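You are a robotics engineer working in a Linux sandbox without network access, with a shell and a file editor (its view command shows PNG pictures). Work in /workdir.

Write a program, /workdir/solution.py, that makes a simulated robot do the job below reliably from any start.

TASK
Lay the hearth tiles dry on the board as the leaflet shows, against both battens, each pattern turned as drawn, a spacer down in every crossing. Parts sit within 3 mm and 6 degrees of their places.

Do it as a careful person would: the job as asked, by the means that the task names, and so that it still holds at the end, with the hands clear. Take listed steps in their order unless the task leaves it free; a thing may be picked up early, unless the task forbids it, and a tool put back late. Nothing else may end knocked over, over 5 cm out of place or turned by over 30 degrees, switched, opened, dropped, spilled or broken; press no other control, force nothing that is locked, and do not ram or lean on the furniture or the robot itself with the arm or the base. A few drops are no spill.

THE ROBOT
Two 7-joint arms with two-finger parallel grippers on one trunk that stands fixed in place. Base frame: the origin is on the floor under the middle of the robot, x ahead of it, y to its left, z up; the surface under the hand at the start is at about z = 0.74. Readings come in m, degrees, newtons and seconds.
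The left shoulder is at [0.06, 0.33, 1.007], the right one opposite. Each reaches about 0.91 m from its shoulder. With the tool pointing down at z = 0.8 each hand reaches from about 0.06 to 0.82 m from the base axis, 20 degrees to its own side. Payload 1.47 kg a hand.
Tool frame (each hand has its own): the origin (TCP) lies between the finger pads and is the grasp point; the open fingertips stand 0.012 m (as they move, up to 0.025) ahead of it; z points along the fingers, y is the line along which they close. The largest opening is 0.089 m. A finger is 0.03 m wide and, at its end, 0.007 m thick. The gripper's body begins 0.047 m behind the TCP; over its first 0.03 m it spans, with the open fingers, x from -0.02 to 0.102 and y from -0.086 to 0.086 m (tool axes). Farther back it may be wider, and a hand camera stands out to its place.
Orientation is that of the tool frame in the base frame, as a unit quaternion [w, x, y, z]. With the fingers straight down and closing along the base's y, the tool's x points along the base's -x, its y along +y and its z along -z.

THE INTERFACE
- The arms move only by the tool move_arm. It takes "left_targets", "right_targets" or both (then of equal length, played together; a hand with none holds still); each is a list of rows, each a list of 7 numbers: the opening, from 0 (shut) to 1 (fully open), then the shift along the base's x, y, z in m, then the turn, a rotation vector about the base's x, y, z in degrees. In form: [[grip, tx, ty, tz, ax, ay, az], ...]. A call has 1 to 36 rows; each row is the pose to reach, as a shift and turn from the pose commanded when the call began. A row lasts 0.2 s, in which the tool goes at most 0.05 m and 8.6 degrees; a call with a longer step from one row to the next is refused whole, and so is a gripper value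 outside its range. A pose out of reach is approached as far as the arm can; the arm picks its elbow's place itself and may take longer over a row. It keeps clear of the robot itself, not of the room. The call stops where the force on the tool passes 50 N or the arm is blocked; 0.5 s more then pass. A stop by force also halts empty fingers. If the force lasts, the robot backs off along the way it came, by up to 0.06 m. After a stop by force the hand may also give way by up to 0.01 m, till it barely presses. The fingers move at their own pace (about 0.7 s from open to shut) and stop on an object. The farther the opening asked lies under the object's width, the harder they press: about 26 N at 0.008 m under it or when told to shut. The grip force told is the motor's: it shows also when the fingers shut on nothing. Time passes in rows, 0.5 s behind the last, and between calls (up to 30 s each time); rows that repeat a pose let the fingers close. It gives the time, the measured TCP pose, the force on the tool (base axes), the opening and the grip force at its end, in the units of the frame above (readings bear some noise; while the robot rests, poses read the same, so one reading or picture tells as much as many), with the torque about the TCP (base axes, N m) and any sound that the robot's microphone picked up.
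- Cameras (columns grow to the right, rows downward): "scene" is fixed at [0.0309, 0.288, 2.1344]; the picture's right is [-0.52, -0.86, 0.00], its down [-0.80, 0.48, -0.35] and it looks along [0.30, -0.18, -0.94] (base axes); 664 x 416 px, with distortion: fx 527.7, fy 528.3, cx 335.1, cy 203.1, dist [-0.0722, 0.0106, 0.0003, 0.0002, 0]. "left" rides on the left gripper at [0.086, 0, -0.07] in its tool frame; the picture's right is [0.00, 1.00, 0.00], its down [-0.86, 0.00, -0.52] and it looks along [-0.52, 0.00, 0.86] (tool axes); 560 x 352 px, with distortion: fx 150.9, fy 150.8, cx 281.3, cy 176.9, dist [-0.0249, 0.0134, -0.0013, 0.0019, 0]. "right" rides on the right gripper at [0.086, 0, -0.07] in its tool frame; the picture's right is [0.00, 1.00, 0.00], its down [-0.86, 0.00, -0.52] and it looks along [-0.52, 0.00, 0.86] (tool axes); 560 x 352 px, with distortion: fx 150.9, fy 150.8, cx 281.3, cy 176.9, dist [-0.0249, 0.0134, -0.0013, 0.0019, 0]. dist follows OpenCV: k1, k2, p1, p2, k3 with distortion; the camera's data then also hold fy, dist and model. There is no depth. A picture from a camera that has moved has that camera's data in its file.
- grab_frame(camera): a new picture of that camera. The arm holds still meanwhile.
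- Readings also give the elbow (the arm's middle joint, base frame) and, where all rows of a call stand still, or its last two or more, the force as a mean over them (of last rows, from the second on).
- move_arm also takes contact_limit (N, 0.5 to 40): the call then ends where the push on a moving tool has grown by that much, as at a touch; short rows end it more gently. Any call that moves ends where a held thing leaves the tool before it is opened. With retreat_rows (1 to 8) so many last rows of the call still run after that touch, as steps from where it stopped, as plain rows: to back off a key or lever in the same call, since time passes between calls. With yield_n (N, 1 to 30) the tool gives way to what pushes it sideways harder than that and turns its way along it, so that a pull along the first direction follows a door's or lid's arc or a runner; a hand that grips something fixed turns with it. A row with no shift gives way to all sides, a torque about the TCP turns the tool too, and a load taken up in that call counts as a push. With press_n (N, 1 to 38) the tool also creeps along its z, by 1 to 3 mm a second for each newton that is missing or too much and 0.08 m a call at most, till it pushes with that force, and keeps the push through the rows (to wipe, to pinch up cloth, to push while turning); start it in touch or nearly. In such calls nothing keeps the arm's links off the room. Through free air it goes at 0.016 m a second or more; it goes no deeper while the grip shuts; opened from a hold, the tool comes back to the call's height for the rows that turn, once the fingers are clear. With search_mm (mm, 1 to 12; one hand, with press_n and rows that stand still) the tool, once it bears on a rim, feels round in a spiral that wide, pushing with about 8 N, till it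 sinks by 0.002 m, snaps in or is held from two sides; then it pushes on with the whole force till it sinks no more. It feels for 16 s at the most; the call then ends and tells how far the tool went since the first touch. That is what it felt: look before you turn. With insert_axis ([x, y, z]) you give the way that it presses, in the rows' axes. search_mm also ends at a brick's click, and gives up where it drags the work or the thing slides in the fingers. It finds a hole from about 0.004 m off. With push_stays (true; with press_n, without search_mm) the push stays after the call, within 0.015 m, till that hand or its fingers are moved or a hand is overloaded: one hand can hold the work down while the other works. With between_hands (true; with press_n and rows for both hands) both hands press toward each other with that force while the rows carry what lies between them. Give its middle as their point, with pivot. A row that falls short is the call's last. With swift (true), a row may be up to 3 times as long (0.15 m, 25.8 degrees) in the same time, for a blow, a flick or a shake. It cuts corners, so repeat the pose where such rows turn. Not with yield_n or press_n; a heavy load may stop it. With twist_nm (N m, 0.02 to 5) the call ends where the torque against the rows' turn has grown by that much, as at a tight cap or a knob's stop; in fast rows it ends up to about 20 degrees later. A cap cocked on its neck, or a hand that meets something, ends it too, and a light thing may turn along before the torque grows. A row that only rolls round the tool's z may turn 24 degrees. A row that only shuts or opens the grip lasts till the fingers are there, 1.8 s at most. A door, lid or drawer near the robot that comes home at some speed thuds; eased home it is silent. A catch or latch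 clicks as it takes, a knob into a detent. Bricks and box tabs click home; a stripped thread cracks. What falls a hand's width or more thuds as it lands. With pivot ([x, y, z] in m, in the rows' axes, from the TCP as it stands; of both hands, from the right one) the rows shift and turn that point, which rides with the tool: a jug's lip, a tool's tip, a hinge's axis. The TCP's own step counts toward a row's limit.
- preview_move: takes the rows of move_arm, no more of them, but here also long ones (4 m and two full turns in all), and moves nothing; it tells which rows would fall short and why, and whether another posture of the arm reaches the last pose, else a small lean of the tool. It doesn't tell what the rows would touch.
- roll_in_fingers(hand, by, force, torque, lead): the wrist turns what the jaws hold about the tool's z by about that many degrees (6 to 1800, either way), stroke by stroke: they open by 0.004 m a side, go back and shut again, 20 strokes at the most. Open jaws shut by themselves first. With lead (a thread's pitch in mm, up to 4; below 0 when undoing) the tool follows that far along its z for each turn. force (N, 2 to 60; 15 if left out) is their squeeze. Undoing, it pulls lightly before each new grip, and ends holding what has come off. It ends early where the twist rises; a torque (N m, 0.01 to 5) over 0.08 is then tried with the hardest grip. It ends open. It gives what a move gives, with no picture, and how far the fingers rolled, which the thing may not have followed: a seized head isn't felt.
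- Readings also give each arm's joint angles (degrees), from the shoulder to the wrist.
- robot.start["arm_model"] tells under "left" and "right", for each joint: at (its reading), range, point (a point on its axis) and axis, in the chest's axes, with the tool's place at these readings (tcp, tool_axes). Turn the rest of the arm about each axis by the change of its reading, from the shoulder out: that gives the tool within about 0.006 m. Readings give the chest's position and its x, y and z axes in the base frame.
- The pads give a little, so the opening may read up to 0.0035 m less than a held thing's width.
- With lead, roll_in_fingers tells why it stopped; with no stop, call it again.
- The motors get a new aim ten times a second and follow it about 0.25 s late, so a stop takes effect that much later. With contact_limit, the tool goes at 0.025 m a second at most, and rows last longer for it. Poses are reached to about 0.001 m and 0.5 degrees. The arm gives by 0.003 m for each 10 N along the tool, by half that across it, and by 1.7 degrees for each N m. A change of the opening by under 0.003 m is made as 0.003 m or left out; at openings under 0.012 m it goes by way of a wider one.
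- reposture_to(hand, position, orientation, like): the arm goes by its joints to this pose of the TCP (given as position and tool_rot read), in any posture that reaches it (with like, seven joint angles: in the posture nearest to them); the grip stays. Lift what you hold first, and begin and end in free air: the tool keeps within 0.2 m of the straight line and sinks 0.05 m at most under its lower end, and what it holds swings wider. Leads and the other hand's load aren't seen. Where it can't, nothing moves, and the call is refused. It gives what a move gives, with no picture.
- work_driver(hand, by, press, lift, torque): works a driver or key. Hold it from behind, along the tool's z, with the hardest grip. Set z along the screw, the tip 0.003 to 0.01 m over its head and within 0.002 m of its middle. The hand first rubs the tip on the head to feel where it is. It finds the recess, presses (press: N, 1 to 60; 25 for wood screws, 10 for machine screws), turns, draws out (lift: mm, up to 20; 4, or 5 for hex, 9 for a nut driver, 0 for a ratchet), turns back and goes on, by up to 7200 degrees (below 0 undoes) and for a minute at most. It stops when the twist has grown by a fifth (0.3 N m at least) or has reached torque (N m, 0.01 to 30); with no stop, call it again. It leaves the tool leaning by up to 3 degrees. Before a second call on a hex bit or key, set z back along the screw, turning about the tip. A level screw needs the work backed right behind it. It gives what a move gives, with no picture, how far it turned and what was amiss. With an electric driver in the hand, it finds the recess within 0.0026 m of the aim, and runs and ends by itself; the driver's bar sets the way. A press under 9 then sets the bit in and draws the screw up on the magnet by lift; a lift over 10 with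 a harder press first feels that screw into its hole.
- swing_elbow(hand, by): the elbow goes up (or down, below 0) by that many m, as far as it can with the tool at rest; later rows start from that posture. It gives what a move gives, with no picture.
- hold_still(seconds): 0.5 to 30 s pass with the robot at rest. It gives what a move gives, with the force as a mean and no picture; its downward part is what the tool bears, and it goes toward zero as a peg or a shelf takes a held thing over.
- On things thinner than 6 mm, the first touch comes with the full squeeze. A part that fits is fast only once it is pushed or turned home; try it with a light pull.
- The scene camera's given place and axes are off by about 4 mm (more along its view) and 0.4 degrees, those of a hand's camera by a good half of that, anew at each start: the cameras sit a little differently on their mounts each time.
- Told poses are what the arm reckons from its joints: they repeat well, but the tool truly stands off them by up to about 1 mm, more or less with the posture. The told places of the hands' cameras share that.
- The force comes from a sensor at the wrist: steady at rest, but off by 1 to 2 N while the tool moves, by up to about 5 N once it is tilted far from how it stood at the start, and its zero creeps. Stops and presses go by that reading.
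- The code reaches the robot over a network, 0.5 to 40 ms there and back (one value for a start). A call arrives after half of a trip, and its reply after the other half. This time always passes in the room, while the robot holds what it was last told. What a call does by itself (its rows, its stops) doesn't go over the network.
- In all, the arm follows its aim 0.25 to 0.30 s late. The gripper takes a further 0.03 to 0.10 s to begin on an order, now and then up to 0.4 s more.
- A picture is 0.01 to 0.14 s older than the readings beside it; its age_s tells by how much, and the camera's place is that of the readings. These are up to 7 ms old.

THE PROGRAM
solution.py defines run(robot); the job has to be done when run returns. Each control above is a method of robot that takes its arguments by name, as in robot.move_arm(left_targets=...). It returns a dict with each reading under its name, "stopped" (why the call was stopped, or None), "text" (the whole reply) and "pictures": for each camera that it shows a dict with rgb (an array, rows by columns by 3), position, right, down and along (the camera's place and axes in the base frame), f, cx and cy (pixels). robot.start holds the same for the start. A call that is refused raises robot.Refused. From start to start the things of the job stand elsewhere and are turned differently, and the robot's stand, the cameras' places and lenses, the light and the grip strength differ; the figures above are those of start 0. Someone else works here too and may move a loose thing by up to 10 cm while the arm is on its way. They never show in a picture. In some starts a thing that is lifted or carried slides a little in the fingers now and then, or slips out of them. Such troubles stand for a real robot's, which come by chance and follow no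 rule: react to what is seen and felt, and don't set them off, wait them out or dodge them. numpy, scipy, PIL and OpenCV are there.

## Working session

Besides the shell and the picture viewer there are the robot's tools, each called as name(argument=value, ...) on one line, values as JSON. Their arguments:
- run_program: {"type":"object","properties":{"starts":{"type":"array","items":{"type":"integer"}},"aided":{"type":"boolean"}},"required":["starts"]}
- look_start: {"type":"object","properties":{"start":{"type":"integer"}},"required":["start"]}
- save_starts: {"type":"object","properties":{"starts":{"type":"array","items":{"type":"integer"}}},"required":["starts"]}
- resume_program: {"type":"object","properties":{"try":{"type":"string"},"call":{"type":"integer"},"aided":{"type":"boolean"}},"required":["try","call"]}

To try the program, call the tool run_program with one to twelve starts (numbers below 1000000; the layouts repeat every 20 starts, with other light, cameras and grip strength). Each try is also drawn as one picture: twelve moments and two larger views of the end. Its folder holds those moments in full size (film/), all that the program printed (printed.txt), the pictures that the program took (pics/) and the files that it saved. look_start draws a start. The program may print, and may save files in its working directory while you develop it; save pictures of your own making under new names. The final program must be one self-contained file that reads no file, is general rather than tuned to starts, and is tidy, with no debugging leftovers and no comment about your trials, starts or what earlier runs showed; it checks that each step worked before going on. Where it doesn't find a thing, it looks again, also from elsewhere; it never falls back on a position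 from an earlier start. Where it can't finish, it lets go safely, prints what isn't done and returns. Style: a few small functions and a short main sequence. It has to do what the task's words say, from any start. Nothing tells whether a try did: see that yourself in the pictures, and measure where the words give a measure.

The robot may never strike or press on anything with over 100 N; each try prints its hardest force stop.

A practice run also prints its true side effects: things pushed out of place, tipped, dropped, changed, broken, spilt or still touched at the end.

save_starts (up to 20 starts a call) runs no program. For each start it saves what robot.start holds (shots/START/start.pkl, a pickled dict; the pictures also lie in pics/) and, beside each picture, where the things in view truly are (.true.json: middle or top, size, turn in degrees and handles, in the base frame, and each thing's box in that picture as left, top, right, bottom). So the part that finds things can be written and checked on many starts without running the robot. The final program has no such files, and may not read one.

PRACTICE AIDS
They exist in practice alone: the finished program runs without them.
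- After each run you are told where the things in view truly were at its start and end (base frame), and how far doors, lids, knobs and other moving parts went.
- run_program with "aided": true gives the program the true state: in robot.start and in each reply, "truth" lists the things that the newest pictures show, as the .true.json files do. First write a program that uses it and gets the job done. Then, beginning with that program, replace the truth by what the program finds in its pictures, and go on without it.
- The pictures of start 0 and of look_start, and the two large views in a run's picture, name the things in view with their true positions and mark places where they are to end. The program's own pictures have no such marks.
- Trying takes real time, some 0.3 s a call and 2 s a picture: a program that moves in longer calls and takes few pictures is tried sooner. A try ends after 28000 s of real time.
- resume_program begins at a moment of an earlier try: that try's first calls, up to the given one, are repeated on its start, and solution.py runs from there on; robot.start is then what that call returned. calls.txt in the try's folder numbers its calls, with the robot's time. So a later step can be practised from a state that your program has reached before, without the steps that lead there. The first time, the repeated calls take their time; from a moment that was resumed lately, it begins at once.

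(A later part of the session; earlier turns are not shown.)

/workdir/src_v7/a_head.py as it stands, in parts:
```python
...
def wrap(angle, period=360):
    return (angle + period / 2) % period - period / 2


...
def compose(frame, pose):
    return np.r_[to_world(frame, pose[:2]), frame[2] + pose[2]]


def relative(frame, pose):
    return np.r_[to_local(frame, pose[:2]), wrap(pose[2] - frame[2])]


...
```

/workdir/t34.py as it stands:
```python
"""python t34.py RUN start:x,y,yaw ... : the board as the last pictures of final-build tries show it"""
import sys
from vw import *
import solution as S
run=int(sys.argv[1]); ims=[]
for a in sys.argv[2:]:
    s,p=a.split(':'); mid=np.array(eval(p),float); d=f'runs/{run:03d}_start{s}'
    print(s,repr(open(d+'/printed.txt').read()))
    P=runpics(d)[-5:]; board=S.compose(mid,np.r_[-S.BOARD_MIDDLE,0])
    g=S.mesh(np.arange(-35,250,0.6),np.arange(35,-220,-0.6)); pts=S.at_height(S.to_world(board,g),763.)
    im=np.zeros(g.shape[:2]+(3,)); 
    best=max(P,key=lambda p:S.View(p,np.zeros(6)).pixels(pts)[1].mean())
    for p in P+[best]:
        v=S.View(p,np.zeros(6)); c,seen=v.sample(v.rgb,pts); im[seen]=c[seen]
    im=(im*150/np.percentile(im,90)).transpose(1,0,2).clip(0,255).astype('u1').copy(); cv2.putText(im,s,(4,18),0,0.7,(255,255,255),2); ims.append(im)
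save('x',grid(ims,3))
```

```bash
cd /workdir && sed -n 986,1540p solution.py
```

```text
        found = [pose] if np.mean(seen & (tones[..., 2] < -0.4)) > 0.85 else []
    else:
        plan = Plan([view], world[:2] - 62, world[:2] + 62, part.base + shape.height, 0.6)
        joints = [side for side in range(0, 360, 90) if part.kind != 'spacer' and site.clearance(
            at_height(to_world(world, [heading(side) * 43]), SLAB + 3)) < 4]
        matches = detail_matches(plan, part.kind, world[2] + np.arange(-12, 12.1, 1.2), joints=joints)
        matches.sort(key=lambda match: match[0] + np.linalg.norm(match[1][:2] - world[:2]) / 100)
        found = [pose for _, pose in matches if np.linalg.norm(pose[:2] - world[:2]) < 20]
    return part._replace(pose=relative(site.board, found[0])) if found else None


def inspect(site, hand, part, yaw):
    """Look closely at a part on the table; gives it as it lies now."""
    kind, shape = part.kind, KINDS[part.kind]
    for _ in range(3):
        view = site.look(hand, part.pose[:2], yaw, lead=max(0, shape.half[0] - 26), opening=grip_width(kind) + 10)
        plan = Plan([view], part.pose[:2] - 150, part.pose[:2] + 150, TABLE + shape.height, 1.5)
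        seen = min((other for other in find_parts(plan, [kind], 7.5)
                    if outside(BOARD_HALF, to_local(site.board, other.pose[:2]) - BOARD_MIDDLE) > 0),
                   default=None, key=lambda other: np.linalg.norm(other.pose[:2] - part.pose[:2]))
        site.forget(part)
        if seen is None:
            break
        pose, agreed = measure(view, kind, seen.pose, TABLE, 4, 8)
        moved, part = np.linalg.norm(pose[:2] - part.pose[:2]), Part(kind, pose)
        site.forget(part)
        site.loose.append(part)
        if moved < (4 if kind == 'spacer' else 12) and agreed > 0.5:
            return part
    site.blanks.append(part.pose[:2])
    site.lost = seen and part
    raise Trouble(f'no {kind} part lies where one was seen')


def look_for(site, kind, spot, yaw):
    """A stray part of a kind as three views of a spot show it to lie; None if they show none."""
    known = [part for part in site.parts() if part.kind == kind]
    aside, height = (110, 895) if kind == 'spacer' else (70, 940)
    views = [site.look(site.hand, spot, yaw, height, 25, 70, side * aside) for side in (-1, 1, 0)]
    lies = spacer_lies(views, spot, known) if kind == 'spacer' else face_lies(views, kind, spot, site.blocks())
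    return cheapest([(KINDS[kind].stray, None)] + [
        (misfit + 0.07 * site.letdowns(part), part) for misfit, part in lies
        if all(np.linalg.norm((middle_of(part) - middle_of(other))[:2]) > 12 for other in known)])[1]


def find_lost(site):
    """Look for the part that has strayed, where it was and then round about; gives it as it has come to lie."""
    hand, kind, spot = site.hand, site.lost.kind, site.lost.pose[:2]
    site.loose = [part for part in site.loose if part is not site.lost]
    site.lost, yaw = None, hand.stance[3]
    for spot in [spot, spot, *(spot + 80 * heading(way) for way in range(0, 360, 72))]:
        with suppress(Trouble):
            part = look_for(site, kind, spot, yaw)
            if part and np.linalg.norm(part.pose[:2] - spot) > 35:
                part = look_for(site, kind, part.pose[:2], yaw)
            if part:
                upright = np.hypot(*part.tilt) < (10 if kind == 'spacer' else 1)
                site.lost = part._replace(tilt=(0.0, 0.0)) if upright else part
                site.loose.append(site.lost)
                return site.lost
        yaw = hand.stance[3] + 70 * np.sign(180 - hand.wrist(hand.stance)) * hand.side
    raise Trouble(f'the {kind} part is not to be seen where it was')


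# ---------------------------------------------------------------- taking and putting down

Grip = namedtuple('Grip', 'kind quarter lean lands')


def grip_width(kind):
    return 2 * (KNOB if kind == 'spacer' else KINDS[kind].half)[1]


def grip_stance(grip, part, lift=0):
    """The stance for a grip on a part, or that much off it square to the part's face."""
    depth = 15.5 if grip.kind == 'spacer' else 3.5
    level = tips_at(np.zeros(2), depth + lift, part.pose[2] + grip.quarter, grip.lean, grip_width(grip.kind))
    turn = tilting(part.tilt)
    return stance_of(turn @ level[:3] + (*part.pose[:2], part.base), turn @ tool_axes(level))


def put_stance(site, grip):
    return grip_stance(grip, Part(grip.kind, compose(site.board, grip.lands), SEAT if grip.kind == 'spacer' else SLAB))


def landing(kind, place, quarter):
    """Where a part is put down: short of its place, with room for the finger on the inner side."""
    if kind == 'spacer':
        return place
    closing = abs(heading(place[2] + quarter + 90)) > 0.5
    return place + np.r_[np.where(closing, 16, 8) * (1, -1), 0]


def finger_room(site, take, part):
    return min(site.clearance(finger_prints(take, grip_width(part.kind) + 10), part), site.sideroom(take))


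def take_cost(site, hand, take, part):
    return site.cost(hand, take) + np.interp(finger_room(site, take, part), (-5, 1, 4, 10), (40, 10, 2, 0))


def grips(site, hand, part, place):
    """(cost, grip) for each way of moving a part to a place."""
    kind = part.kind
    for quarter in range(0, 360, 180 if kind == 'strip' else 90):
        for lean in LEANS:
            take = grip_stance(Grip(kind, quarter, lean, None), part)
            cost = take_cost(site, hand, take, part)
            for twist in range(0, 360, KINDS[kind].symmetry):
                grip = Grip(kind, quarter, lean, landing(kind, place + (0, 0, twist), quarter))
                put = put_stance(site, grip)
                effort = np.linalg.norm(put[:2] - take[:2]) / 100 + abs(hand.wrist(put) - hand.wrist(take)) / 180
                yield cost + site.cost(hand, put) + effort, grip


def cheapest(ways):
    return min(ways, key=lambda way: way[0])


def rolled(hand, kind):
    """Whether the hand holds a strip that lay on its side."""
    return kind == 'strip' and abs(hand.opening - KINDS[kind].height) < 1.5


def grasp(site, hand, part, take, above):
    """Come down from above and close the fingers on a part."""
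    width, site.lost = grip_width(part.kind), part
    site.travel(hand, above, width + 10)
    if not hand.feel(take, step=3, contact_limit=5) and hand.position[2] > take[2] + 2.5:
        site.failed.append((hand.name, take))
        raise Trouble(f'the fingers met something beside the {part.kind} part')
    hand.set_fingers(max(0, width - 10))
    if abs(hand.opening - width) > 2.5 and not rolled(hand, part.kind):
        site.blanks.append(part.pose[:2])
        hand.set_fingers(hand.opening + 10 if hand.holds else width + 10)
        raise Trouble(f'the {part.kind} part is not in the grip')
    site.forget(part)
    site.taken = take


def drag(site, hand, part, shift):
    """Slide a part with the shut fingertips pressed on its middle."""
    def cost(spot):
        room = site.clearance(finger_prints(raised(spot, 2), 0), part)
        return site.cost(hand, spot) + 4 * max(0, 5 - room) + abs(wrap(spot[3] - hand.stance[3])) / 180

    top = middle_of(part) + (0, 0, KINDS[part.kind].height / 2)
    spot = min((tips_at(top[:2], top[2], hand.stance[3] + by, lean, 0)
                for by in range(0, 360, 30) for lean in LEANS), key=cost)
    site.travel(hand, raised(spot, 25), 0)
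    if not -8 < hand.touch(spot, 8) < 15:
        raise Trouble(f'the {part.kind} part is not to be felt')
    start = raised(hand.stance, -2)
    end = start + np.r_[shift * (1 + 0.4 / np.linalg.norm(shift)), 0, 0, 0, 0]
    hand.move(start, step=3)
    hand.feel(end, end, step=3, contact_limit=12)
    hand.move(raised(hand.stance, 12), step=6)


def make_room(site, hand, part, takes):
    """Slide a hemmed-in part to where the fingers get at it in one of these stances."""
    shape = KINDS[part.kind]
    rim = on_part(part, mesh(*(np.linspace(-half, half, 9) for half in shape.half)).reshape(-1, 2), shape.height / 2)

    def merit(shift):
        way = np.concatenate([rim + share * shift for share in np.linspace(0.2, 1, 5)])
        room = min(8, max(finger_room(site, take + np.r_[shift, 0, 0, 0], part) for take in takes))
        return room + 10 * min(0, site.clearance(way, part) - 1) - np.linalg.norm(shift) / 15

    shift = max((length * np.r_[heading(way), 0] for way in range(0, 360, 15) for length in (8, 16, 26, 40)), key=merit)
    site.lost = part
    drag(site, hand, part, shift[:2])
    site.forget(part)
    site.lost = part._replace(pose=part.pose + shift)


def stand_up(site, part):
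    """Take a fallen spacer by its knob, from the side if need be, and stand it on a free spot of the table."""
    def put_cost(put):
        hull = at_height((put[:3] + HULL @ tool_axes(put).T)[:, :2], TABLE + 15)
        hull[:9, 2] = TABLE + 4
        crowding = 2 * max(0, 10 - site.clearance(hull, part))
        return site.cost(hand, put) + crowding + hull[:, 0].mean() / 100 + np.linalg.norm(put[:2] - take[:2]) / 100

    takes = [(raised(grip_stance(Grip('spacer', quarter, lean, None), part), 1.5), lean)
             for quarter in range(0, 360, 90) for lean in (20, 0, -20, -45, -70, -88)]
    _, hand, take, lean = cheapest((take_cost(site, hand, take, part), hand, take, lean) for hand in site.hands
                                   for take, lean in takes if tool_axes(take)[2, 2] < -0.7)
    put = min((tips_at(spot, TABLE + 15.5, yaw, max(lean, -70), 12)
               for spot in site.spots for yaw in range(0, 360, 20)), key=put_cost)
    grasp(site, hand, part, take, raised(take, 30))
    site.travel(hand, raised(put, 20), step=20)
    hand.touch(put, 6)
    hand.set_fingers(34)
    site.taken, site.lost, hand.tangled = None, Part('spacer', np.r_[hand.fingertips()[:2], 0]), True


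def roll_back(site, grip):
    """Set a strip that lay on its side on a free spot of the table, and tip it over with one finger."""
    def put_cost(put):
        room = site.clearance(at_height(to_world(put[[0, 1, 3]], sweep), TABLE + 4))
        return site.cost(hand, put) + 5 * max(0, 5 - room) - back * heading(put[3] + 90) @ (middle - put[:2]) / 100

    hand, middle = site.hand, to_world(site.board, BOARD_MIDDLE)
    # It has rolled away from the board, so it is tipped back toward it.
    back = np.sign(tool_axes(site.taken)[:2, 1] @ (middle - site.taken[:2]))
    sweep = mesh(range(-60, 61, 10), back * np.arange(-60, 91, 10)).reshape(-1, 2)
    put = min((tips_at(spot, TABLE + 3.5, yaw, grip.lean, 14)
               for spot in site.spots for yaw in range(0, 360, 20)), key=put_cost)
    carry(site, grip, raised(put, 20))
    hand.touch(put, 6)
    hand.set_fingers(60)
    spot, way = hand.fingertips()[:2], back * heading(put[3] + 90)
    site.taken, site.lost = None, Part('strip', np.r_[spot + 20 * way, 0])
    hand.move(*(tips_at(spot + ahead * way, TABLE + 14, put[3], grip.lean, 60) for ahead in (-18, 50)), step=35)


def choose(site, kind, place):
    """The hand, part and grip for a place, after a close look: a part that has strayed, else the handiest."""
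    parts = [find_lost(site)] if site.lost else [part for part in site.loose if part.kind == kind]
    if not parts:
        raise Trouble(f'no {kind} part is to be seen')
    _, grip, hand, part = cheapest((*cheapest(grips(site, hand, part, place)), hand, part)
                                   for part in parts for hand in site.hands)
    if not site.lost:
        part = inspect(site, hand, part, part.pose[2] + grip.quarter)
        _, grip = cheapest(grips(site, hand, part, place))
    return hand, part, grip


def pick(site, kind, place):
    """Pick up a part for a place, first setting it upright or making room if need be; gives the grip on it."""
    for attempt in range(4):
        hand, part, grip = choose(site, kind, place)
        take = grip_stance(grip, part)
        if kind == 'spacer' and any(part.tilt):
            stand_up(site, part)
        elif kind != 'spacer' and finger_room(site, take, part) < -1 and attempt < 2:
            make_room(site, hand, part, [grip_stance(Grip(kind, quarter, 0, None), part)
                                         for quarter in range(0, 360, 180 if kind == 'strip' else 90)])
        elif max(hand.strain(take), hand.strain(put_stance(site, grip))) > 60:
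            raise Trouble(f'the {kind} part is out of reach')
        else:
            grasp(site, hand, part, take, grip_stance(grip, part, 32))
            if any(part.tilt):
                hand.feel(raised(take, 16), grip_stance(grip, part._replace(tilt=(0, 0)), 22), step=10)
            if not rolled(hand, kind):
                return grip
            roll_back(site, grip)
    raise Trouble(f'the {kind} part does not stay upright')


def carry(site, grip, goal):
    """Take the part in the hand to goal, just clear of all that stands on the table and the board."""
    tallest = SEAT + 26 if any(part.kind == 'spacer' for part in site.laid) else TABLE + 26
    site.travel(site.hand, goal, height=grip_stance(grip, Part(grip.kind, np.zeros(3), tallest + 8))[2], step=20)
    if not site.hand.holds:
        raise Trouble(f'the {grip.kind} part slipped from the fingers')


def set_down(site, grip):
    """Carry the part in the hand to where it is to land, and let go of it there."""
    hand = site.hand
    carry(site, grip, raised(put_stance(site, grip), 20))
    view = hand.view()
    if site.board_in(view) is None:
        site.look_at_work(hand, grip.lands[:2], hand.stance[3])
        carry(site, grip, raised(put_stance(site, grip), 20))
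    put = put_stance(site, grip)
    hand.feel(raised(put, 12), step=4, contact_limit=3)
    height = hand.touch(put, 5)
    if not (hand.holds and -5 < height < 10):
        raise Trouble(f'the {grip.kind} part did not come down on the board')
    hand.set_fingers(grip_width(grip.kind) + 6)
    site.landed, site.taken, site.lost = Part(grip.kind, grip.lands, SLAB), None, None


def free_hand(site):
    """After trouble, return what the hand holds to where it was, or note where it let a part slip."""
    hand = site.hand
    if site.taken is not None:
        if hand.holds:
            site.travel(hand, raised(site.taken, 25), step=20)
            hand.touch(site.taken, 5)
            hand.set_fingers(grip_width(site.lost.kind) + 10)
        site.taken, site.lost = None, Part(site.lost.kind, np.r_[hand.fingertips()[:2], 0])


# ---------------------------------------------------------------- laying

INWARD = np.array([[-1.0, 0.0], [0.0, 1.0]])
PECKS = sorted(((x, y) for x in (0, 0.8, -0.8, 1.6, -1.6, 2.4, -2.4) for y in (0, 0.7, -0.7, 1.4, -1.4)),
               key=lambda shift: np.hypot(shift[0], 1.3 * shift[1]))[:25]


def push_stance(site, part, place, axis, short, flip, lean):
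    """The stance in which the shut fingers' back has a part that far short of its place along an axis."""
    half, height = KINDS[part.kind][:2]
    point = part.pose[:2] - INWARD[1 - axis] * max(0, 21 - half[1 - axis])
    point[axis] = place[axis]
    point -= INWARD[axis] * (half[axis] + PAD + short)
    return tips_at(to_world(site.board, point), SLAB + height - 6, site.board[2] + 90 * (1 - axis) + flip, lean, 0)


def look_at_part(site, hand, part, yaw=None):
    """A part on the board as it lies now, None if it is not there; seen at that yaw, else slantwise."""
    lead = max(0, KINDS[part.kind].half[0] - 26)
    slant = hand.stance[3] + wrap(site.board[2] + 45 - hand.stance[3], 90)
    looks = [(yaw, lead, 890), (slant, lead + 15, 920), (slant + 90, lead + 15, 920)]
    for yaw, lead, height in looks[yaw is None:]:
        view = site.look_at_work(hand, part.pose[:2], yaw, lead, 0, height)
        seen = locate(site, view, part)
        if seen:
            return seen
    return None


def see_landed(site, hand, yaw=None):
    """Bring the pose of the part that is being laid up to date."""
    part = site.landed
    site.landed = look_at_part(site, hand, part, yaw)
    if not site.landed:
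        site.lost = site.in_base(part)
        raise Trouble(f'the {part.kind} part is not where it was put down')
    return site.landed


def push(site, place, axis):
    """Push the landed part to its place along one of the board's axes."""
    ways = [(hand, flip, lean) for hand in site.hands for flip in (0, 180) for lean in LEANS]
    hand, *way = min(ways, key=lambda way: 3 * (way[0] is not site.hand) + site.cost(
        way[0], push_stance(site, site.landed, place, axis, 0, *way[1:])))
    part = see_landed(site, hand, push_stance(site, site.landed, place, axis, 0, *way)[3])
    half, turn = KINDS[part.kind].half, wrap(part.pose[2] - place[2], KINDS[part.kind].symmetry)
    short = INWARD[axis] @ (place - part.pose)[:2] + half[1 - axis] * abs(np.sin(np.radians(turn)))
    at_batten = abs(place[axis]) < half[axis] + 1
    start = push_stance(site, part, place, axis, max(short, 0) + 8, *way)
    site.travel(hand, raised(start, 18), 0)
    hand.move(start, step=3, contact_limit=5)
    hand.feel(push_stance(site, part, place, axis, -0.6 * at_batten, *way), step=1.5, contact_limit=4)
    hand.move(start, raised(start, 20))
    part.pose[axis], part.pose[2] = place[axis], part.pose[2] - turn


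def misplaced(part, place):
    """The shift that would bring a part to its place, and how far it is turned from it."""
    shift = (place - part.pose)[:2]
    if part.kind == 'strip':  # it butts against its neighbours, so it can only fall short
        shift = np.maximum(INWARD @ shift, 0) @ INWARD
    return shift, abs(wrap(part.pose[2] - place[2], KINDS[part.kind].symmetry))


def slide_on_board(site, part, shift):
    """Slide a part by that shift, but not so that it jams against a batten."""
    room = np.maximum(0, -INWARD @ part.pose[:2] - KINDS[part.kind].half - 0.4)
    shift = np.minimum(INWARD @ shift, room) @ INWARD
    if np.linalg.norm(shift) > 0.6:
        drag(site, site.hand, site.in_base(part), turned(shift, site.board[2]))


def lay_tile(site, kind, place):
    """Put a tile or strip down near its place and push it home, toward one batten, then the other."""
    if not site.landed:
        set_down(site, pick(site, kind, place))
    axes = (0, 1)
    for leeway in (1.4, 1.7, 2.0, 2.4):
        for axis in axes:
            push(site, place, axis)
        part = see_landed(site, site.hand)
        shift, turn = misplaced(part, place)
        if turn < 3.5 and np.linalg.norm(shift) < leeway:
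            site.laid.append(part._replace(pose=place))
            site.landed = None
            return
        axes = (0, 1) if turn >= 3.5 or kind == 'strip' else ()
        if not axes:
            slide_on_board(site, part, shift)
    raise Trouble(f'the {kind} part does not go home')


def find_crossing(site, hand, place, yaw):
    """The pose of the crossing of the joints at a spacer's place."""
    view = site.look_at_work(hand, place[:2], yaw, height=900)
    world = compose(site.board, place)
    plan = Plan([view], world[:2] - 36, world[:2] + 36, SLAB + 11, 0.3)
    plan.tones = detail(plan.tones, plan.step)
    for _, crossing in plan.matches(lambda points: draw_crossing(points, plan.step), 30, world[2:], 3, 0.6):
        if np.linalg.norm(crossing[:2] - world[:2]) < 5:
            return crossing
    return None


def insert(site, grip):
    """Try the spacer in the hand at and around its crossing, and let go of it if it sinks in."""
    hand = site.hand
    carry(site, grip, raised(put_stance(site, grip), 35))
    crossing = find_crossing(site, hand, grip.lands, hand.stance[3])
    if crossing is None:
        return False
    seat = grip_stance(grip, Part('spacer', crossing, SEAT))
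    carry(site, grip, raised(seat, 18))
    for shift in PECKS:
        put = seat + np.r_[turned(shift, seat[3]), 0, 0, 0, 0]
        hand.move(np.r_[hand.stance[:2], put[2] + 15, put[3:]], raised(put, 13), step=5)
        height = hand.touch(put, 3)
        if not hand.holds or height < -3:
            raise Trouble('the spacer has slid in the fingers')
        if height < 6:
            hand.set_fingers(22)
            site.taken, site.lost = None, None
            return True
    return False


def handiest(site, part):
    """The hand that gets at a laid part best."""
    spot = to_world(site.board, part.pose[:2])
    return min(site.hands, key=lambda hand: 2 * (hand is not site.hand) + site.cost(
        hand, tips_at(spot, SLAB + 11, 90 * hand.side, 0, 0)))


def open_crossing(site, place):
    """Slide back those of the four tiles at a crossing that reach into its joints."""
    for part in site.laid:
        away = np.sign((part.pose - place)[:2])
        seen = np.linalg.norm((part.pose - place)[:2]) < 45 and look_at_part(site, handiest(site, part), part)
        if seen:
            shift = away * np.maximum(0, away * (part.pose - seen.pose)[:2] + 0.3)
            slide_on_board(site, seen, shift)


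def set_spacer(site, kind, place):
    """Put a spacer into its crossing, see that it stands there, and feel that it is right down."""
    if not site.landed:
        if not insert(site, pick(site, kind, place)):
            free_hand(site)
            open_crossing(site, place)
            raise Trouble('the spacer does not go into its crossing')
        site.landed = Part(kind, place, SEAT)
    hand = site.hand
    yaw = hand.stance[3]
    part = see_landed(site, hand, yaw)
    knob = min((tips_at(to_world(site.board, part.pose[:2]), SEAT + 26, yaw, lean, 0) for lean in LEANS),
               key=lambda knob: site.cost(hand, knob))
    site.travel(hand, raised(knob, 15), 0)
    height = hand.touch(knob, 4)
    site.landed = None
    if abs(height) > 2.5 or np.linalg.norm(misplaced(part, place)[0]) > 4:
        site.lost = site.in_base(part)
        raise Trouble('the spacer is not down in its crossing')
    site.laid.append(part._replace(pose=place))


def true_up(site, part):
    """Look at a laid part and slide it back if it has shifted; tells whether it lies as it should."""
    hand = handiest(site, part)
    for leeway in (1.9, 2.2, 2.8):
        seen = look_at_part(site, hand, part)
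        if seen is None:
            return False
        shift, turn = misplaced(seen, part.pose)
        if part.kind == 'spacer':
            return np.linalg.norm(shift) < 4
        if np.linalg.norm(shift) < leeway:
            return turn < 6
        slide_on_board(site, seen, shift)
    return False


# ---------------------------------------------------------------- the job

def leaflet():
    """The leaflet's parts with their places on the board, in its order."""
    pitch = 52 + JOINT
    rows = [[('corner', 0), ('red', 0), ('red', 0), ('corner', -90)],
            [('star', 0), ('blue', 0), ('blue', 180), ('star', 0)],
            [('corner', 90), ('red', 0), ('red', 0), ('corner', 180)]]
    for r, row in enumerate(rows):
        for c, (kind, yaw) in enumerate(row):
            yield kind, np.array([26 + pitch * c, -26 - pitch * r, yaw])
        for c in range(1, 4) if r else ():
            yield 'spacer', np.array([pitch * c - JOINT / 2, JOINT / 2 - pitch * r, 0])
    length, width = 2 * np.array(KINDS['strip'].half)
    for c in range(2):
        yield 'strip', np.array([length / 2 + (length + 1.5) * c, JOINT - 3 * pitch - width / 2 - 0.2, 0])


def persist(step, tries, mend=lambda: None):
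    """Do a step, and after trouble mend things and do it anew."""
    for tries_left in reversed(range(tries)):
        try:
            if tries_left < tries - 1:
                mend()
            return step()
        except Trouble:
            if not tries_left:
                raise


def regroup(site):
    """Free the hand, and look over the table unless it is known about where the part is."""
    free_hand(site)
    if not site.lost and not site.landed:
        site.survey()


def get_ready(site):
    for hand in site.hands:
        hand.unfold()
    persist(site.survey, 3)
    for hand in site.hands[::-1]:
        persist(lambda: site.gauge_height(hand), 3)
        persist(lambda: site.gauge_camera(hand), 3, site.survey)
    persist(site.survey, 3)
    site.spots = [part.pose[:2] for part in site.loose]


def lay_all(site):
    for kind, place in list(leaflet())[len(site.laid):]:
        step = set_spacer if kind == 'spacer' else lay_tile
        persist(lambda: step(site, kind, place), 10, lambda: regroup(site))


def check_all(site):
    for part in site.laid:
        if not persist(lambda: true_up(site, part), 3):
            print(f'Not done: the {part.kind} part at {part.pose[:2].round()} on the board is out of true.')


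def stand_down(site):
    free_hand(site)
    site.draw_back()


def run(robot):
    site = Site(robot)
    try:
        get_ready(site)
        lay_all(site)
        check_all(site)
    except Trouble as trouble:
        left = [kind for kind, _ in leaflet()][len(site.laid):]
        print(f'Stopped, as {trouble}. Not done: {", ".join(left + ["the last check"])}.')
    try:
        persist(lambda: stand_down(site), 3)
    except Trouble as trouble:
        print(f'The hands are not drawn back, as {trouble}.')
```

run_program(starts=[84,85,86,87,88,89], aided=false)

```text
start 84: the program ran to its end; ended at 1368 s after 683 calls; force stops 0; side effects: none; picture: runs/048_start84/film.png
truly, at the start (base frame, m): tile layout board middle [0.585, -0.06, 0.75], turned -86.0 degrees; black and red corner tile middle [0.551, 0.265, 0.745], turned -23.0 degrees; plain red tile middle [0.465, 0.173, 0.745], turned -4.0 degrees; plain red tile middle [0.483, -0.334, 0.745], turned -113.0 degrees; black and red corner tile middle [0.467, -0.246, 0.745], turned -2.0 degrees; beige star tile middle [0.794, -0.383, 0.745], turned 20.0 degrees; blue half rosette tile middle [0.65, 0.155, 0.745], turned -115.0 degrees; blue half rosette tile middle [0.573, -0.293, 0.745], turned -5.0 degrees; beige star tile middle [0.453, 0.286, 0.745], turned 179.0 degrees; black and red corner tile middle [0.545, 0.157, 0.745], turned -82.0 degrees; plain red tile middle [0.661, 0.317, 0.745], turned -70.0 degrees; plain red tile middle [0.684, -0.356, 0.745], turned 144.0 degrees; black and red corner tile middle [0.685, -0.259, 0.745], turned -6.0 degrees; green tile spacer middle [0.427, 0.099, 0.753], turned -80.0 degrees; green tile spacer middle [0.355,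 0.03, 0.753], turned 42.0 degrees; green tile spacer middle [0.35, -0.024, 0.753], turned -93.0 degrees
truly, at the end (base frame, m): tile layout board middle [0.631, -0.031, 0.75], turned -86.0 degrees; black and red corner tile middle [0.582, 0.047, 0.758], turned 4.0 degrees; plain red tile middle [0.586, -0.008, 0.758], turned 4.0 degrees; plain red tile middle [0.699, -0.055, 0.758], turned -86.0 degrees; black and red corner tile middle [0.594, -0.118, 0.758], turned 93.0 degrees; beige star tile middle [0.648, -0.113, 0.758], turned 94.0 degrees; blue half rosette tile middle [0.64, -0.004, 0.758], turned -86.0 degrees; blue half rosette tile middle [0.645, -0.059, 0.758], turned 94.0 degrees; beige star tile middle [0.637, 0.051, 0.758], turned -176.0 degrees; black and red corner tile middle [0.692, 0.054, 0.758], turned -86.0 degrees; plain red tile middle [0.589, -0.062, 0.758], turned -86.0 degrees; plain red tile middle [0.695, 0.0, 0.758], turned -176.0 degrees; black and red corner tile middle [0.702, -0.11, 0.758], turned -176.0 degrees; green tile spacer middle [0.666, 0.025, 0.768], turned -86.0 degrees; green tile spacer middle [0.615, -0.033, 0.768], turned 4.0 degrees; green tile spacer middle [0.611, 0.022, 0.768], turned -86.0 degrees

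start 85: the program ran to its end; ended at 1219 s after 636 calls; force stops 0; side effects: none; picture: runs/048_start85/film.png
truly, at the start (base frame, m): tile layout board middle [0.486, -0.124, 0.75], turned -89.0 degrees; black and red corner tile middle [0.501, 0.237, 0.745], turned -178.0 degrees; plain red tile middle [0.324, 0.033, 0.745], turned -2.0 degrees; plain red tile middle [0.385, -0.38, 0.745], turned 70.0 degrees; black and red corner tile middle [0.372, -0.3, 0.745], turned 2.0 degrees; beige star tile middle [0.567, -0.402, 0.745], turned 19.0 degrees; blue half rosette tile middle [0.59, 0.064, 0.745], turned 43.0 degrees; blue half rosette tile middle [0.47, -0.302, 0.745], turned -2.0 degrees; beige star tile middle [0.378, 0.193, 0.745], turned -63.0 degrees; black and red corner tile middle [0.478, 0.132, 0.745], turned 62.0 degrees; plain red tile middle [0.71, 0.124, 0.745], turned -1.0 degrees; plain red tile middle [0.474, -0.406, 0.745], turned 29.0 degrees; black and red corner tile middle [0.582, -0.315, 0.745], turned -97.0 degrees; green tile spacer middle [0.336, -0.062, 0.753], turned -99.0 degrees; green tile spacer middle [0.269, -0.125, 0.753], turned -116.0 degrees; green tile spacer middle [0.254, 0.037, 0.753], turned 5.0 degrees
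truly, at the end (base frame, m): tile layout board middle [0.486, -0.124, 0.75], turned -89.0 degrees; black and red corner tile middle [0.44, -0.042, 0.758], turned 1.0 degrees; plain red tile middle [0.551, -0.095, 0.758], turned 1.0 degrees; plain red tile middle [0.44, -0.097, 0.758], turned 91.0 degrees; black and red corner tile middle [0.553, -0.206, 0.758], turned -179.0 degrees; beige star tile middle [0.498, -0.207, 0.758], turned 91.0 degrees; blue half rosette tile middle [0.496, -0.152, 0.758], turned 92.0 degrees; blue half rosette tile middle [0.495, -0.096, 0.758], turned -89.0 degrees; beige star tile middle [0.494, -0.041, 0.758], turned -89.0 degrees; black and red corner tile middle [0.55, -0.041, 0.758], turned -89.0 degrees; plain red tile middle [0.441, -0.153, 0.758], turned 2.0 degrees; plain red tile middle [0.552, -0.15, 0.758], turned 91.0 degrees; black and red corner tile middle [0.443, -0.209, 0.758], turned 91.0 degrees; green tile spacer middle [0.523, -0.069, 0.768], turned -89.0 degrees; green tile spacer middle [0.525, -0.179, 0.768], turned -179.0 degrees; green tile spacer middle [0.467, -0.069, 0.768], turned 1.0 degrees

start 86: the program ran to its end; ended at 1240 s after 640 calls; force stops 0; side effects: none; picture: runs/048_start86/film.png
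truly, at the start (base frame, m): tile layout board middle [0.481, 0.037, 0.75], turned -95.0 degrees; black and red corner tile middle [0.493, 0.328, 0.745], turned 85.0 degrees; plain red tile middle [0.38, 0.293, 0.745], turned -95.0 degrees; plain red tile middle [0.352, -0.249, 0.745], turned -116.0 degrees; black and red corner tile middle [0.318, -0.158, 0.745], turned -154.0 degrees; beige star tile middle [0.597, -0.247, 0.745], turned -179.0 degrees; blue half rosette tile middle [0.538, 0.226, 0.745], turned -86.0 degrees; blue half rosette tile middle [0.43, -0.155, 0.745], turned 5.0 degrees; beige star tile middle [0.356, 0.393, 0.745], turned -5.0 degrees; black and red corner tile middle [0.467, 0.249, 0.745], turned -94.0 degrees; plain red tile middle [0.625, 0.255, 0.745], turned 114.0 degrees; plain red tile middle [0.505, -0.255, 0.745], turned -96.0 degrees; black and red corner tile middle [0.535, -0.172, 0.745], turned 4.0 degrees; green tile spacer middle [0.245, 0.181, 0.753], turned -79.0 degrees; green tile spacer middle [0.291, 0.157, 0.753], turned -6.0 degrees; green tile spacer middle [0.32, 0.071, 0.753], turned -18.0 degrees
truly, at the end (base frame, m): tile layout board middle [0.481, 0.037, 0.75], turned -95.0 degrees; black and red corner tile middle [0.444, 0.122, 0.758], turned -5.0 degrees; plain red tile middle [0.439, 0.067, 0.758], turned -95.0 degrees; plain red tile middle [0.434, 0.013, 0.758], turned -95.0 degrees; black and red corner tile middle [0.43, -0.043, 0.758], turned 85.0 degrees; beige star tile middle [0.484, -0.048, 0.758], turned 175.0 degrees; blue half rosette tile middle [0.494, 0.062, 0.758], turned -95.0 degrees; blue half rosette tile middle [0.489, 0.008, 0.758], turned 85.0 degrees; beige star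 tile middle [0.499, 0.117, 0.758], turned -5.0 degrees; black and red corner tile middle [0.554, 0.112, 0.758], turned -95.0 degrees; plain red tile middle [0.549, 0.057, 0.758], turned 85.0 degrees; plain red tile middle [0.544, 0.003, 0.758], turned -95.0 degrees; black and red corner tile middle [0.539, -0.052, 0.758], turned 175.0 degrees; green tile spacer middle [0.459, -0.018, 0.768], turned -95.0 degrees; green tile spacer middle [0.469, 0.092, 0.768], turned -5.0 degrees; green tile spacer middle [0.524, 0.087, 0.768], turned -5.0 degrees

start 87: the program ran to its end; ended at 1419 s after 738 calls; force stops 0; side effects: none; picture: runs/048_start87/film.png
truly, at the start (base frame, m): tile layout board middle [0.549, -0.113, 0.75], turned -91.0 degrees; black and red corner tile middle [0.525, 0.246, 0.745], turned 40.0 degrees; plain red tile middle [0.407, 0.085, 0.745], turned -13.0 degrees; plain red tile middle [0.468, -0.397, 0.745], turned -107.0 degrees; black and red corner tile middle [0.406, -0.315, 0.745], turned 0.0 degrees; beige star tile middle [0.635, -0.413, 0.745], turned -25.0 degrees; blue half rosette tile middle [0.636, 0.08, 0.745], turned 145.0 degrees; blue half rosette tile middle [0.505, -0.299, 0.745], turned 43.0 degrees; beige star tile middle [0.423, 0.183, 0.745], turned -40.0 degrees; black and red corner tile middle [0.556, 0.132, 0.745], turned -90.0 degrees; plain red tile middle [0.665, 0.234, 0.745], turned -18.0 degrees; plain red tile middle [0.55, -0.422, 0.745], turned 73.0 degrees; black and red corner tile middle [0.601, -0.3, 0.745], turned -63.0 degrees; green tile spacer middle [0.39, -0.054, 0.753], turned -112.0 degrees; green tile spacer middle [0.335, -0.004, 0.753], turned -70.0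 degrees; green tile spacer middle [0.305, -0.078, 0.753], turned -93.0 degrees
truly, at the end (base frame, m): tile layout board middle [0.549, -0.113, 0.75], turned -91.0 degrees; black and red corner tile middle [0.503, -0.195, 0.758], turned 90.0 degrees; plain red tile middle [0.504, -0.084, 0.758], turned -1.0 degrees; plain red tile middle [0.615, -0.086, 0.758], turned -91.0 degrees; black and red corner tile middle [0.505, -0.03, 0.758], turned -1.0 degrees; beige star tile middle [0.558, -0.197, 0.758], turned -1.0 degrees; blue half rosette tile middle [0.558, -0.141, 0.758], turned 90.0 degrees; blue half rosette tile middle [0.56, -0.085, 0.758], turned -91.0 degrees; beige star tile middle [0.561, -0.031, 0.758], turned -91.0 degrees; black and red corner tile middle [0.616, -0.032, 0.758], turned -91.0 degrees; plain red tile middle [0.503, -0.14, 0.758], turned -90.0 degrees; plain red tile middle [0.614, -0.142, 0.758], turned 179.0 degrees; black and red corner tile middle [0.614, -0.197, 0.758], turned 179.0 degrees; green tile spacer middle [0.588, -0.059, 0.768], turned -91.0 degrees; green tile spacer middle [0.533, -0.058, 0.768], turned -91.0 degrees; green tile spacer middle [0.531, -0.112, 0.768], turned -91.0 degrees

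start 88: the program ran to its end; ended at 1333 s after 681 calls; force stops 0; side effects: none; picture: runs/048_start88/film.png
truly, at the start (base frame, m): tile layout board middle [0.615, 0.09, 0.75], turned -90.0 degrees; black and red corner tile middle [0.587, 0.434, 0.745], turned -157.0 degrees; plain red tile middle [0.502, 0.267, 0.745], turned 174.0 degrees; plain red tile middle [0.505, -0.197, 0.745], turned 11.0 degrees; black and red corner tile middle [0.497, -0.096, 0.745], turned -5.0 degrees; beige star tile middle [0.687, -0.207, 0.745], turned -25.0 degrees; blue half rosette tile middle [0.726, 0.298, 0.745], turned -105.0 degrees; blue half rosette tile middle [0.596, -0.086, 0.745], turned -167.0 degrees; beige star tile middle [0.445, 0.446, 0.745], turned 163.0 degrees; black and red corner tile middle [0.606, 0.298, 0.745], turned -61.0 degrees; plain red tile middle [0.764, 0.46, 0.745], turned 76.0 degrees; plain red tile middle [0.584, -0.176, 0.745], turned -4.0 degrees; black and red corner tile middle [0.697, -0.094, 0.745], turned -7.0 degrees; green tile spacer middle [0.402, 0.271, 0.753], turned -67.0 degrees; green tile spacer middle [0.47, 0.129, 0.753], turned -81.0 degrees; green tile spacer middle [0.446, 0.228, 0.753], turned 87.0 degrees
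truly, at the end (base frame, m): tile layout board middle [0.615, 0.09, 0.75], turned -90.0 degrees; black and red corner tile middle [0.57, 0.172, 0.758], turned 0.0 degrees; plain red tile middle [0.681, 0.116, 0.758], turned 180.0 degrees; plain red tile middle [0.57, 0.116, 0.758], turned 0.0 degrees; black and red corner tile middle [0.681, 0.006, 0.758], turned -180.0 degrees; beige star tile middle [0.625, 0.005, 0.758], turned 0.0 degrees; blue half rosette tile middle [0.625, 0.116, 0.758], turned -90.0 degrees; blue half rosette tile middle [0.625, 0.061, 0.758], turned 90.0 degrees; beige star tile middle [0.625, 0.171, 0.758], turned 90.0 degrees; black and red corner tile middle [0.681, 0.171, 0.758], turned -90.0 degrees; plain red tile middle [0.569, 0.061, 0.758], turned 0.0 degrees; plain red tile middle [0.681, 0.06, 0.758], turned 0.0 degrees; black and red corner tile middle [0.57, 0.006, 0.758], turned 90.0 degrees; green tile spacer middle [0.597, 0.034, 0.768], turned -90.0 degrees; green tile spacer middle [0.653, 0.143, 0.768], turned -90.0 degrees; green tile spacer middle [0.598, 0.143, 0.768], turned 90.0 degrees

start 89: the program ran to its end; ended at 1522 s after 772 calls; force stops 0; side effects: none; picture: runs/048_start89/film.png
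truly, at the start (base frame, m): tile layout board middle [0.464, 0.09, 0.75], turned -86.0 degrees; black and red corner tile middle [0.484, 0.352, 0.745], turned -88.0 degrees; plain red tile middle [0.34, 0.304, 0.745], turned -32.0 degrees; plain red tile middle [0.383, -0.185, 0.745], turned 3.0 degrees; black and red corner tile middle [0.363, -0.094, 0.745], turned -79.0 degrees; beige star tile middle [0.606, -0.186, 0.745], turned 27.0 degrees; blue half rosette tile middle [0.584, 0.302, 0.745], turned -88.0 degrees; blue half rosette tile middle [0.481, -0.105, 0.745], turned -88.0 degrees; beige star tile middle [0.374, 0.44, 0.745], turned 25.0 degrees; black and red corner tile middle [0.44, 0.275, 0.745], turned -90.0 degrees; plain red tile middle [0.71, 0.346, 0.745], turned -12.0 degrees; plain red tile middle [0.513, -0.187, 0.745], turned -112.0 degrees; black and red corner tile middle [0.594, -0.096, 0.745], turned -4.0 degrees; green tile spacer middle [0.308, 0.206, 0.753], turned 4.0 degrees; green tile spacer middle [0.265, 0.198, 0.753], turned -89.0 degrees; green tile spacer middle [0.282, 0.028, 0.753], turned -147.0 degrees
truly, at the end (base frame, m): tile layout board middle [0.464, 0.09, 0.75], turned -86.0 degrees; black and red corner tile middle [0.415, 0.169, 0.758], turned 4.0 degrees; plain red tile middle [0.528, 0.121, 0.758], turned -86.0 degrees; plain red tile middle [0.418, 0.113, 0.758], turned 4.0 degrees; black and red corner tile middle [0.536, 0.011, 0.758], turned -176.0 degrees; beige star tile middle [0.481, 0.008, 0.758], turned 94.0 degrees; blue half rosette tile middle [0.477, 0.062, 0.758], turned 94.0 degrees; blue half rosette tile middle [0.473, 0.117, 0.758], turned -86.0 degrees; beige star tile middle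 [0.47, 0.172, 0.758], turned 4.0 degrees; plain red tile middle [0.422, 0.059, 0.758], turned -86.0 degrees; plain red tile middle [0.532, 0.067, 0.758], turned -86.0 degrees; black and red corner tile middle [0.426, 0.004, 0.758], turned 94.0 degrees; green tile spacer middle [0.452, 0.033, 0.768], turned -85.0 degrees; green tile spacer middle [0.503, 0.092, 0.768], turned -86.0 degrees; green tile spacer middle [0.448, 0.088, 0.768], turned 4.0 degrees; green tile spacer middle [0.444, 0.142, 0.768], turned -176.0 degrees
```

```bash
cd /workdir && python t34.py 48 84:631,-31,-86 85:486,-124,-89 86:481,37,-95 87:549,-113,-91 88:615,90,-90 89:464,90,-86
cat > t40.py <<'E'
"""Errors of the true end poses (board frame) from the nominal places."""
import numpy as np, solution as S
T={84:((631,-31,-86),[(582,47,4),(586,-8,4),(699,-55,-86),(594,-118,93),(648,-113,94),(640,-4,-86),(645,-59,94),(637,51,-176),(692,54,-86),(589,-62,-86),(695,0,-176),(702,-110,-176),(666,25,-86),(615,-33,4),(611,22,-86)]),
85:((486,-124,-89),[(440,-42,1),(551,-95,1),(440,-97,91),(553,-206,-179),(498,-207,91),(496,-152,92),(495,-96,-89),(494,-41,-89),(550,-41,-89),(441,-153,2),(552,-150,91),(443,-209,91),(523,-69,-89),(525,-179,-179),(467,-69,1)]),
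86:((481,37,-95),[(444,122,-5),(439,67,-95),(434,13,-95),(430,-43,85),(484,-48,175),(494,62,-95),(489,8,85),(499,117,-5),(554,112,-95),(549,57,85),(544,3,-95),(539,-52,175),(459,-18,-95),(469,92,-5),(524,87,-5)]),
87:((549,-113,-91),[(503,-195,90),(504,-84,-1),(615,-86,-91),(505,-30,-1),(558,-197,-1),(558,-141,90),(560,-85,-91),(561,-31,-91),(616,-32,-91),(503,-140,-90),(614,-142,179),(614,-197,179),(588,-59,-91),(533,-58,-91),(531,-112,-91)]),
88:((615,90,-90),[(570,172,0),(681,116,180),(570,116,0),(681,6,-180),(625,5,0),(625,116,-90),(625,61,90),(625,171,90),(681,171,-90),(569,61,0),(681,60,0),(570,6,90),(597,34,-90),(653,143,-90),(598,143,90)]),
89:((464,90,-86),[(415,169,4),(528,121,-86),(418,113,4),(536,11,-176),(481,8,94),(477,62,94),(473,117,-86),(470,172,4),(422,59,-86),(532,67,-86),(426,4,94),(452,33,-85),(503,92,-86),(448,88,4),(444,142,-176)])}
N=[('t',(26+55*c,-26-55*r),y) for r,row in enumerate([(0,None,None,-90),(None,0,180,None),(90,None,None,180)]) for c,y in enumerate(row)]+[('s',(55*c-1.5,1.5-55*r),None) for r in(1,2) for c in(1,2,3)]
def report(T):
  for s,(b,L) in T.items():
    B=S.compose(np.array(b,float),np.r_[-S.BOARD_MIDDLE,0]); E=[]
    for p in L:
        q=S.relative(B,np.array(p,float)); k,xy,y=min(N,key=lambda n:np.linalg.norm(q[:2]-n[1]))
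        E.append((np.linalg.norm(q[:2]-xy),abs(S.wrap(q[2]-(y or 0),90 if y is None else 360))))
    print(s,np.max(E,0).round(1),np.round([e[0] for e in E],1))
if __name__=='__main__': report(T)
E
python t40.py
```

```text
84 ''
85 ''
86 ''
87 ''
88 ''
89 ''
84 [1.7 1. ] [1.  1.2 0.7 1.6 0.2 0.7 1.4 0.9 1.7 0.1 0.5 1.  1.1 0.6 0.3]
85 [1.8 1. ] [1.  1.  1.7 0.5 0.5 1.5 1.7 1.8 0.6 1.5 1.  1.3 0.6 0.5 1.7]
86 [1.5 0. ] [0.6 0.9 0.7 1.2 1.5 1.  0.5 0.7 0.9 1.1 0.5 0.8 1.4 0.8 0.9]
87 [1.9 1. ] [0.6 1.9 1.2 1.5 1.  1.5 1.3 0.5 0.5 1.5 0.5 0.5 0.5 0.5 1.9]
88 [2.2 0. ] [1.  1.  1.4 1.  2.2 1.4 1.4 1.4 1.  2.2 2.  1.4 1.6 1.6 1.6]
89 [1.2 1. ] [0.7 0.5 0.9 0.9 0.2 0.8 0.7 0.9 0.1 0.4 0.2 0.8 0.6 0.6 1.2]
```

View /workdir/view/x.png

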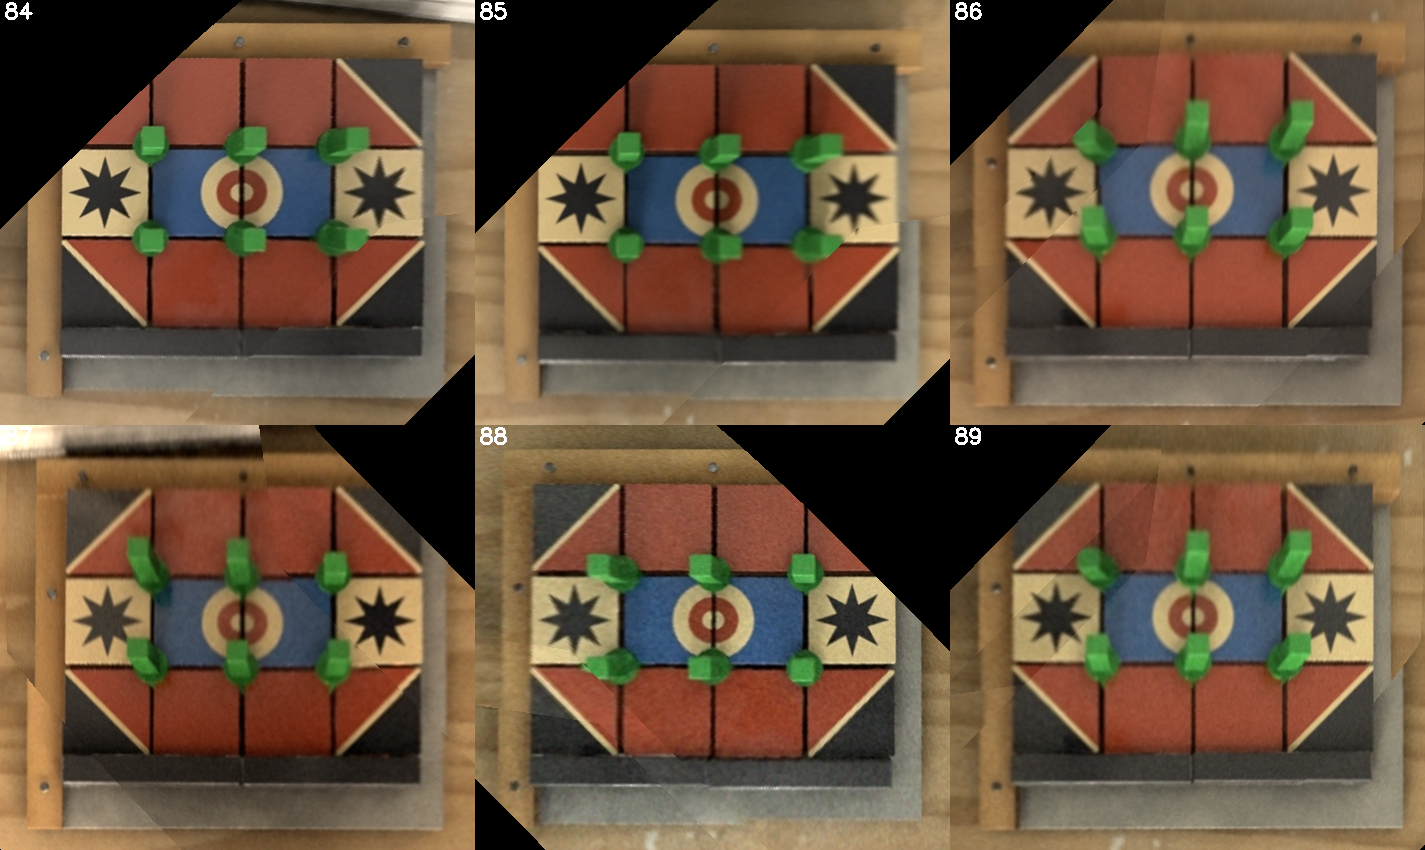

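```bash
cd /workdir && ls runs/048_start89 runs/048_start89/film; head -20 runs/048_start89/calls.txt | cut -c1-250; for d in runs/048_*; do echo $d $(grep -ci "left the tool" $d/calls.txt) $(grep -ci "stopped" $d/calls.txt); done
```

```text
runs/048_start89:
calls.txt
film
film.png
pics
printed.txt
solution.py

runs/048_start89/film:
00_0s.png
01_46s.png
02_105s.png
03_159s.png
04_229s.png
05_365s.png
06_505s.png
07_771s.png
08_906s.png
09_1059s.png
10_1310s.png
11_1522s.png
1 2.6 s reposture_to
2 4.8 s reposture_to
3 7.4 s move_arm
4 7.4 s grab_frame
5 10.4 s move_arm
6 10.4 s grab_frame
7 13.5 s move_arm
8 13.5 s grab_frame
9 16.1 s move_arm
10 16.9 s reposture_to
11 18.6 s move_arm
12 18.7 s grab_frame
13 21.7 s move_arm
14 21.7 s grab_frame
15 24.7 s move_arm
16 24.8 s grab_frame
17 37.7 s move_arm
18 37.7 s grab_frame
19 39.4 s move_arm
20 39.4 s grab_frame
runs/048_start84 0 0
runs/048_start85 0 0
runs/048_start86 0 0
runs/048_start87 0 0
runs/048_start88 0 0
runs/048_start89 0 0
```

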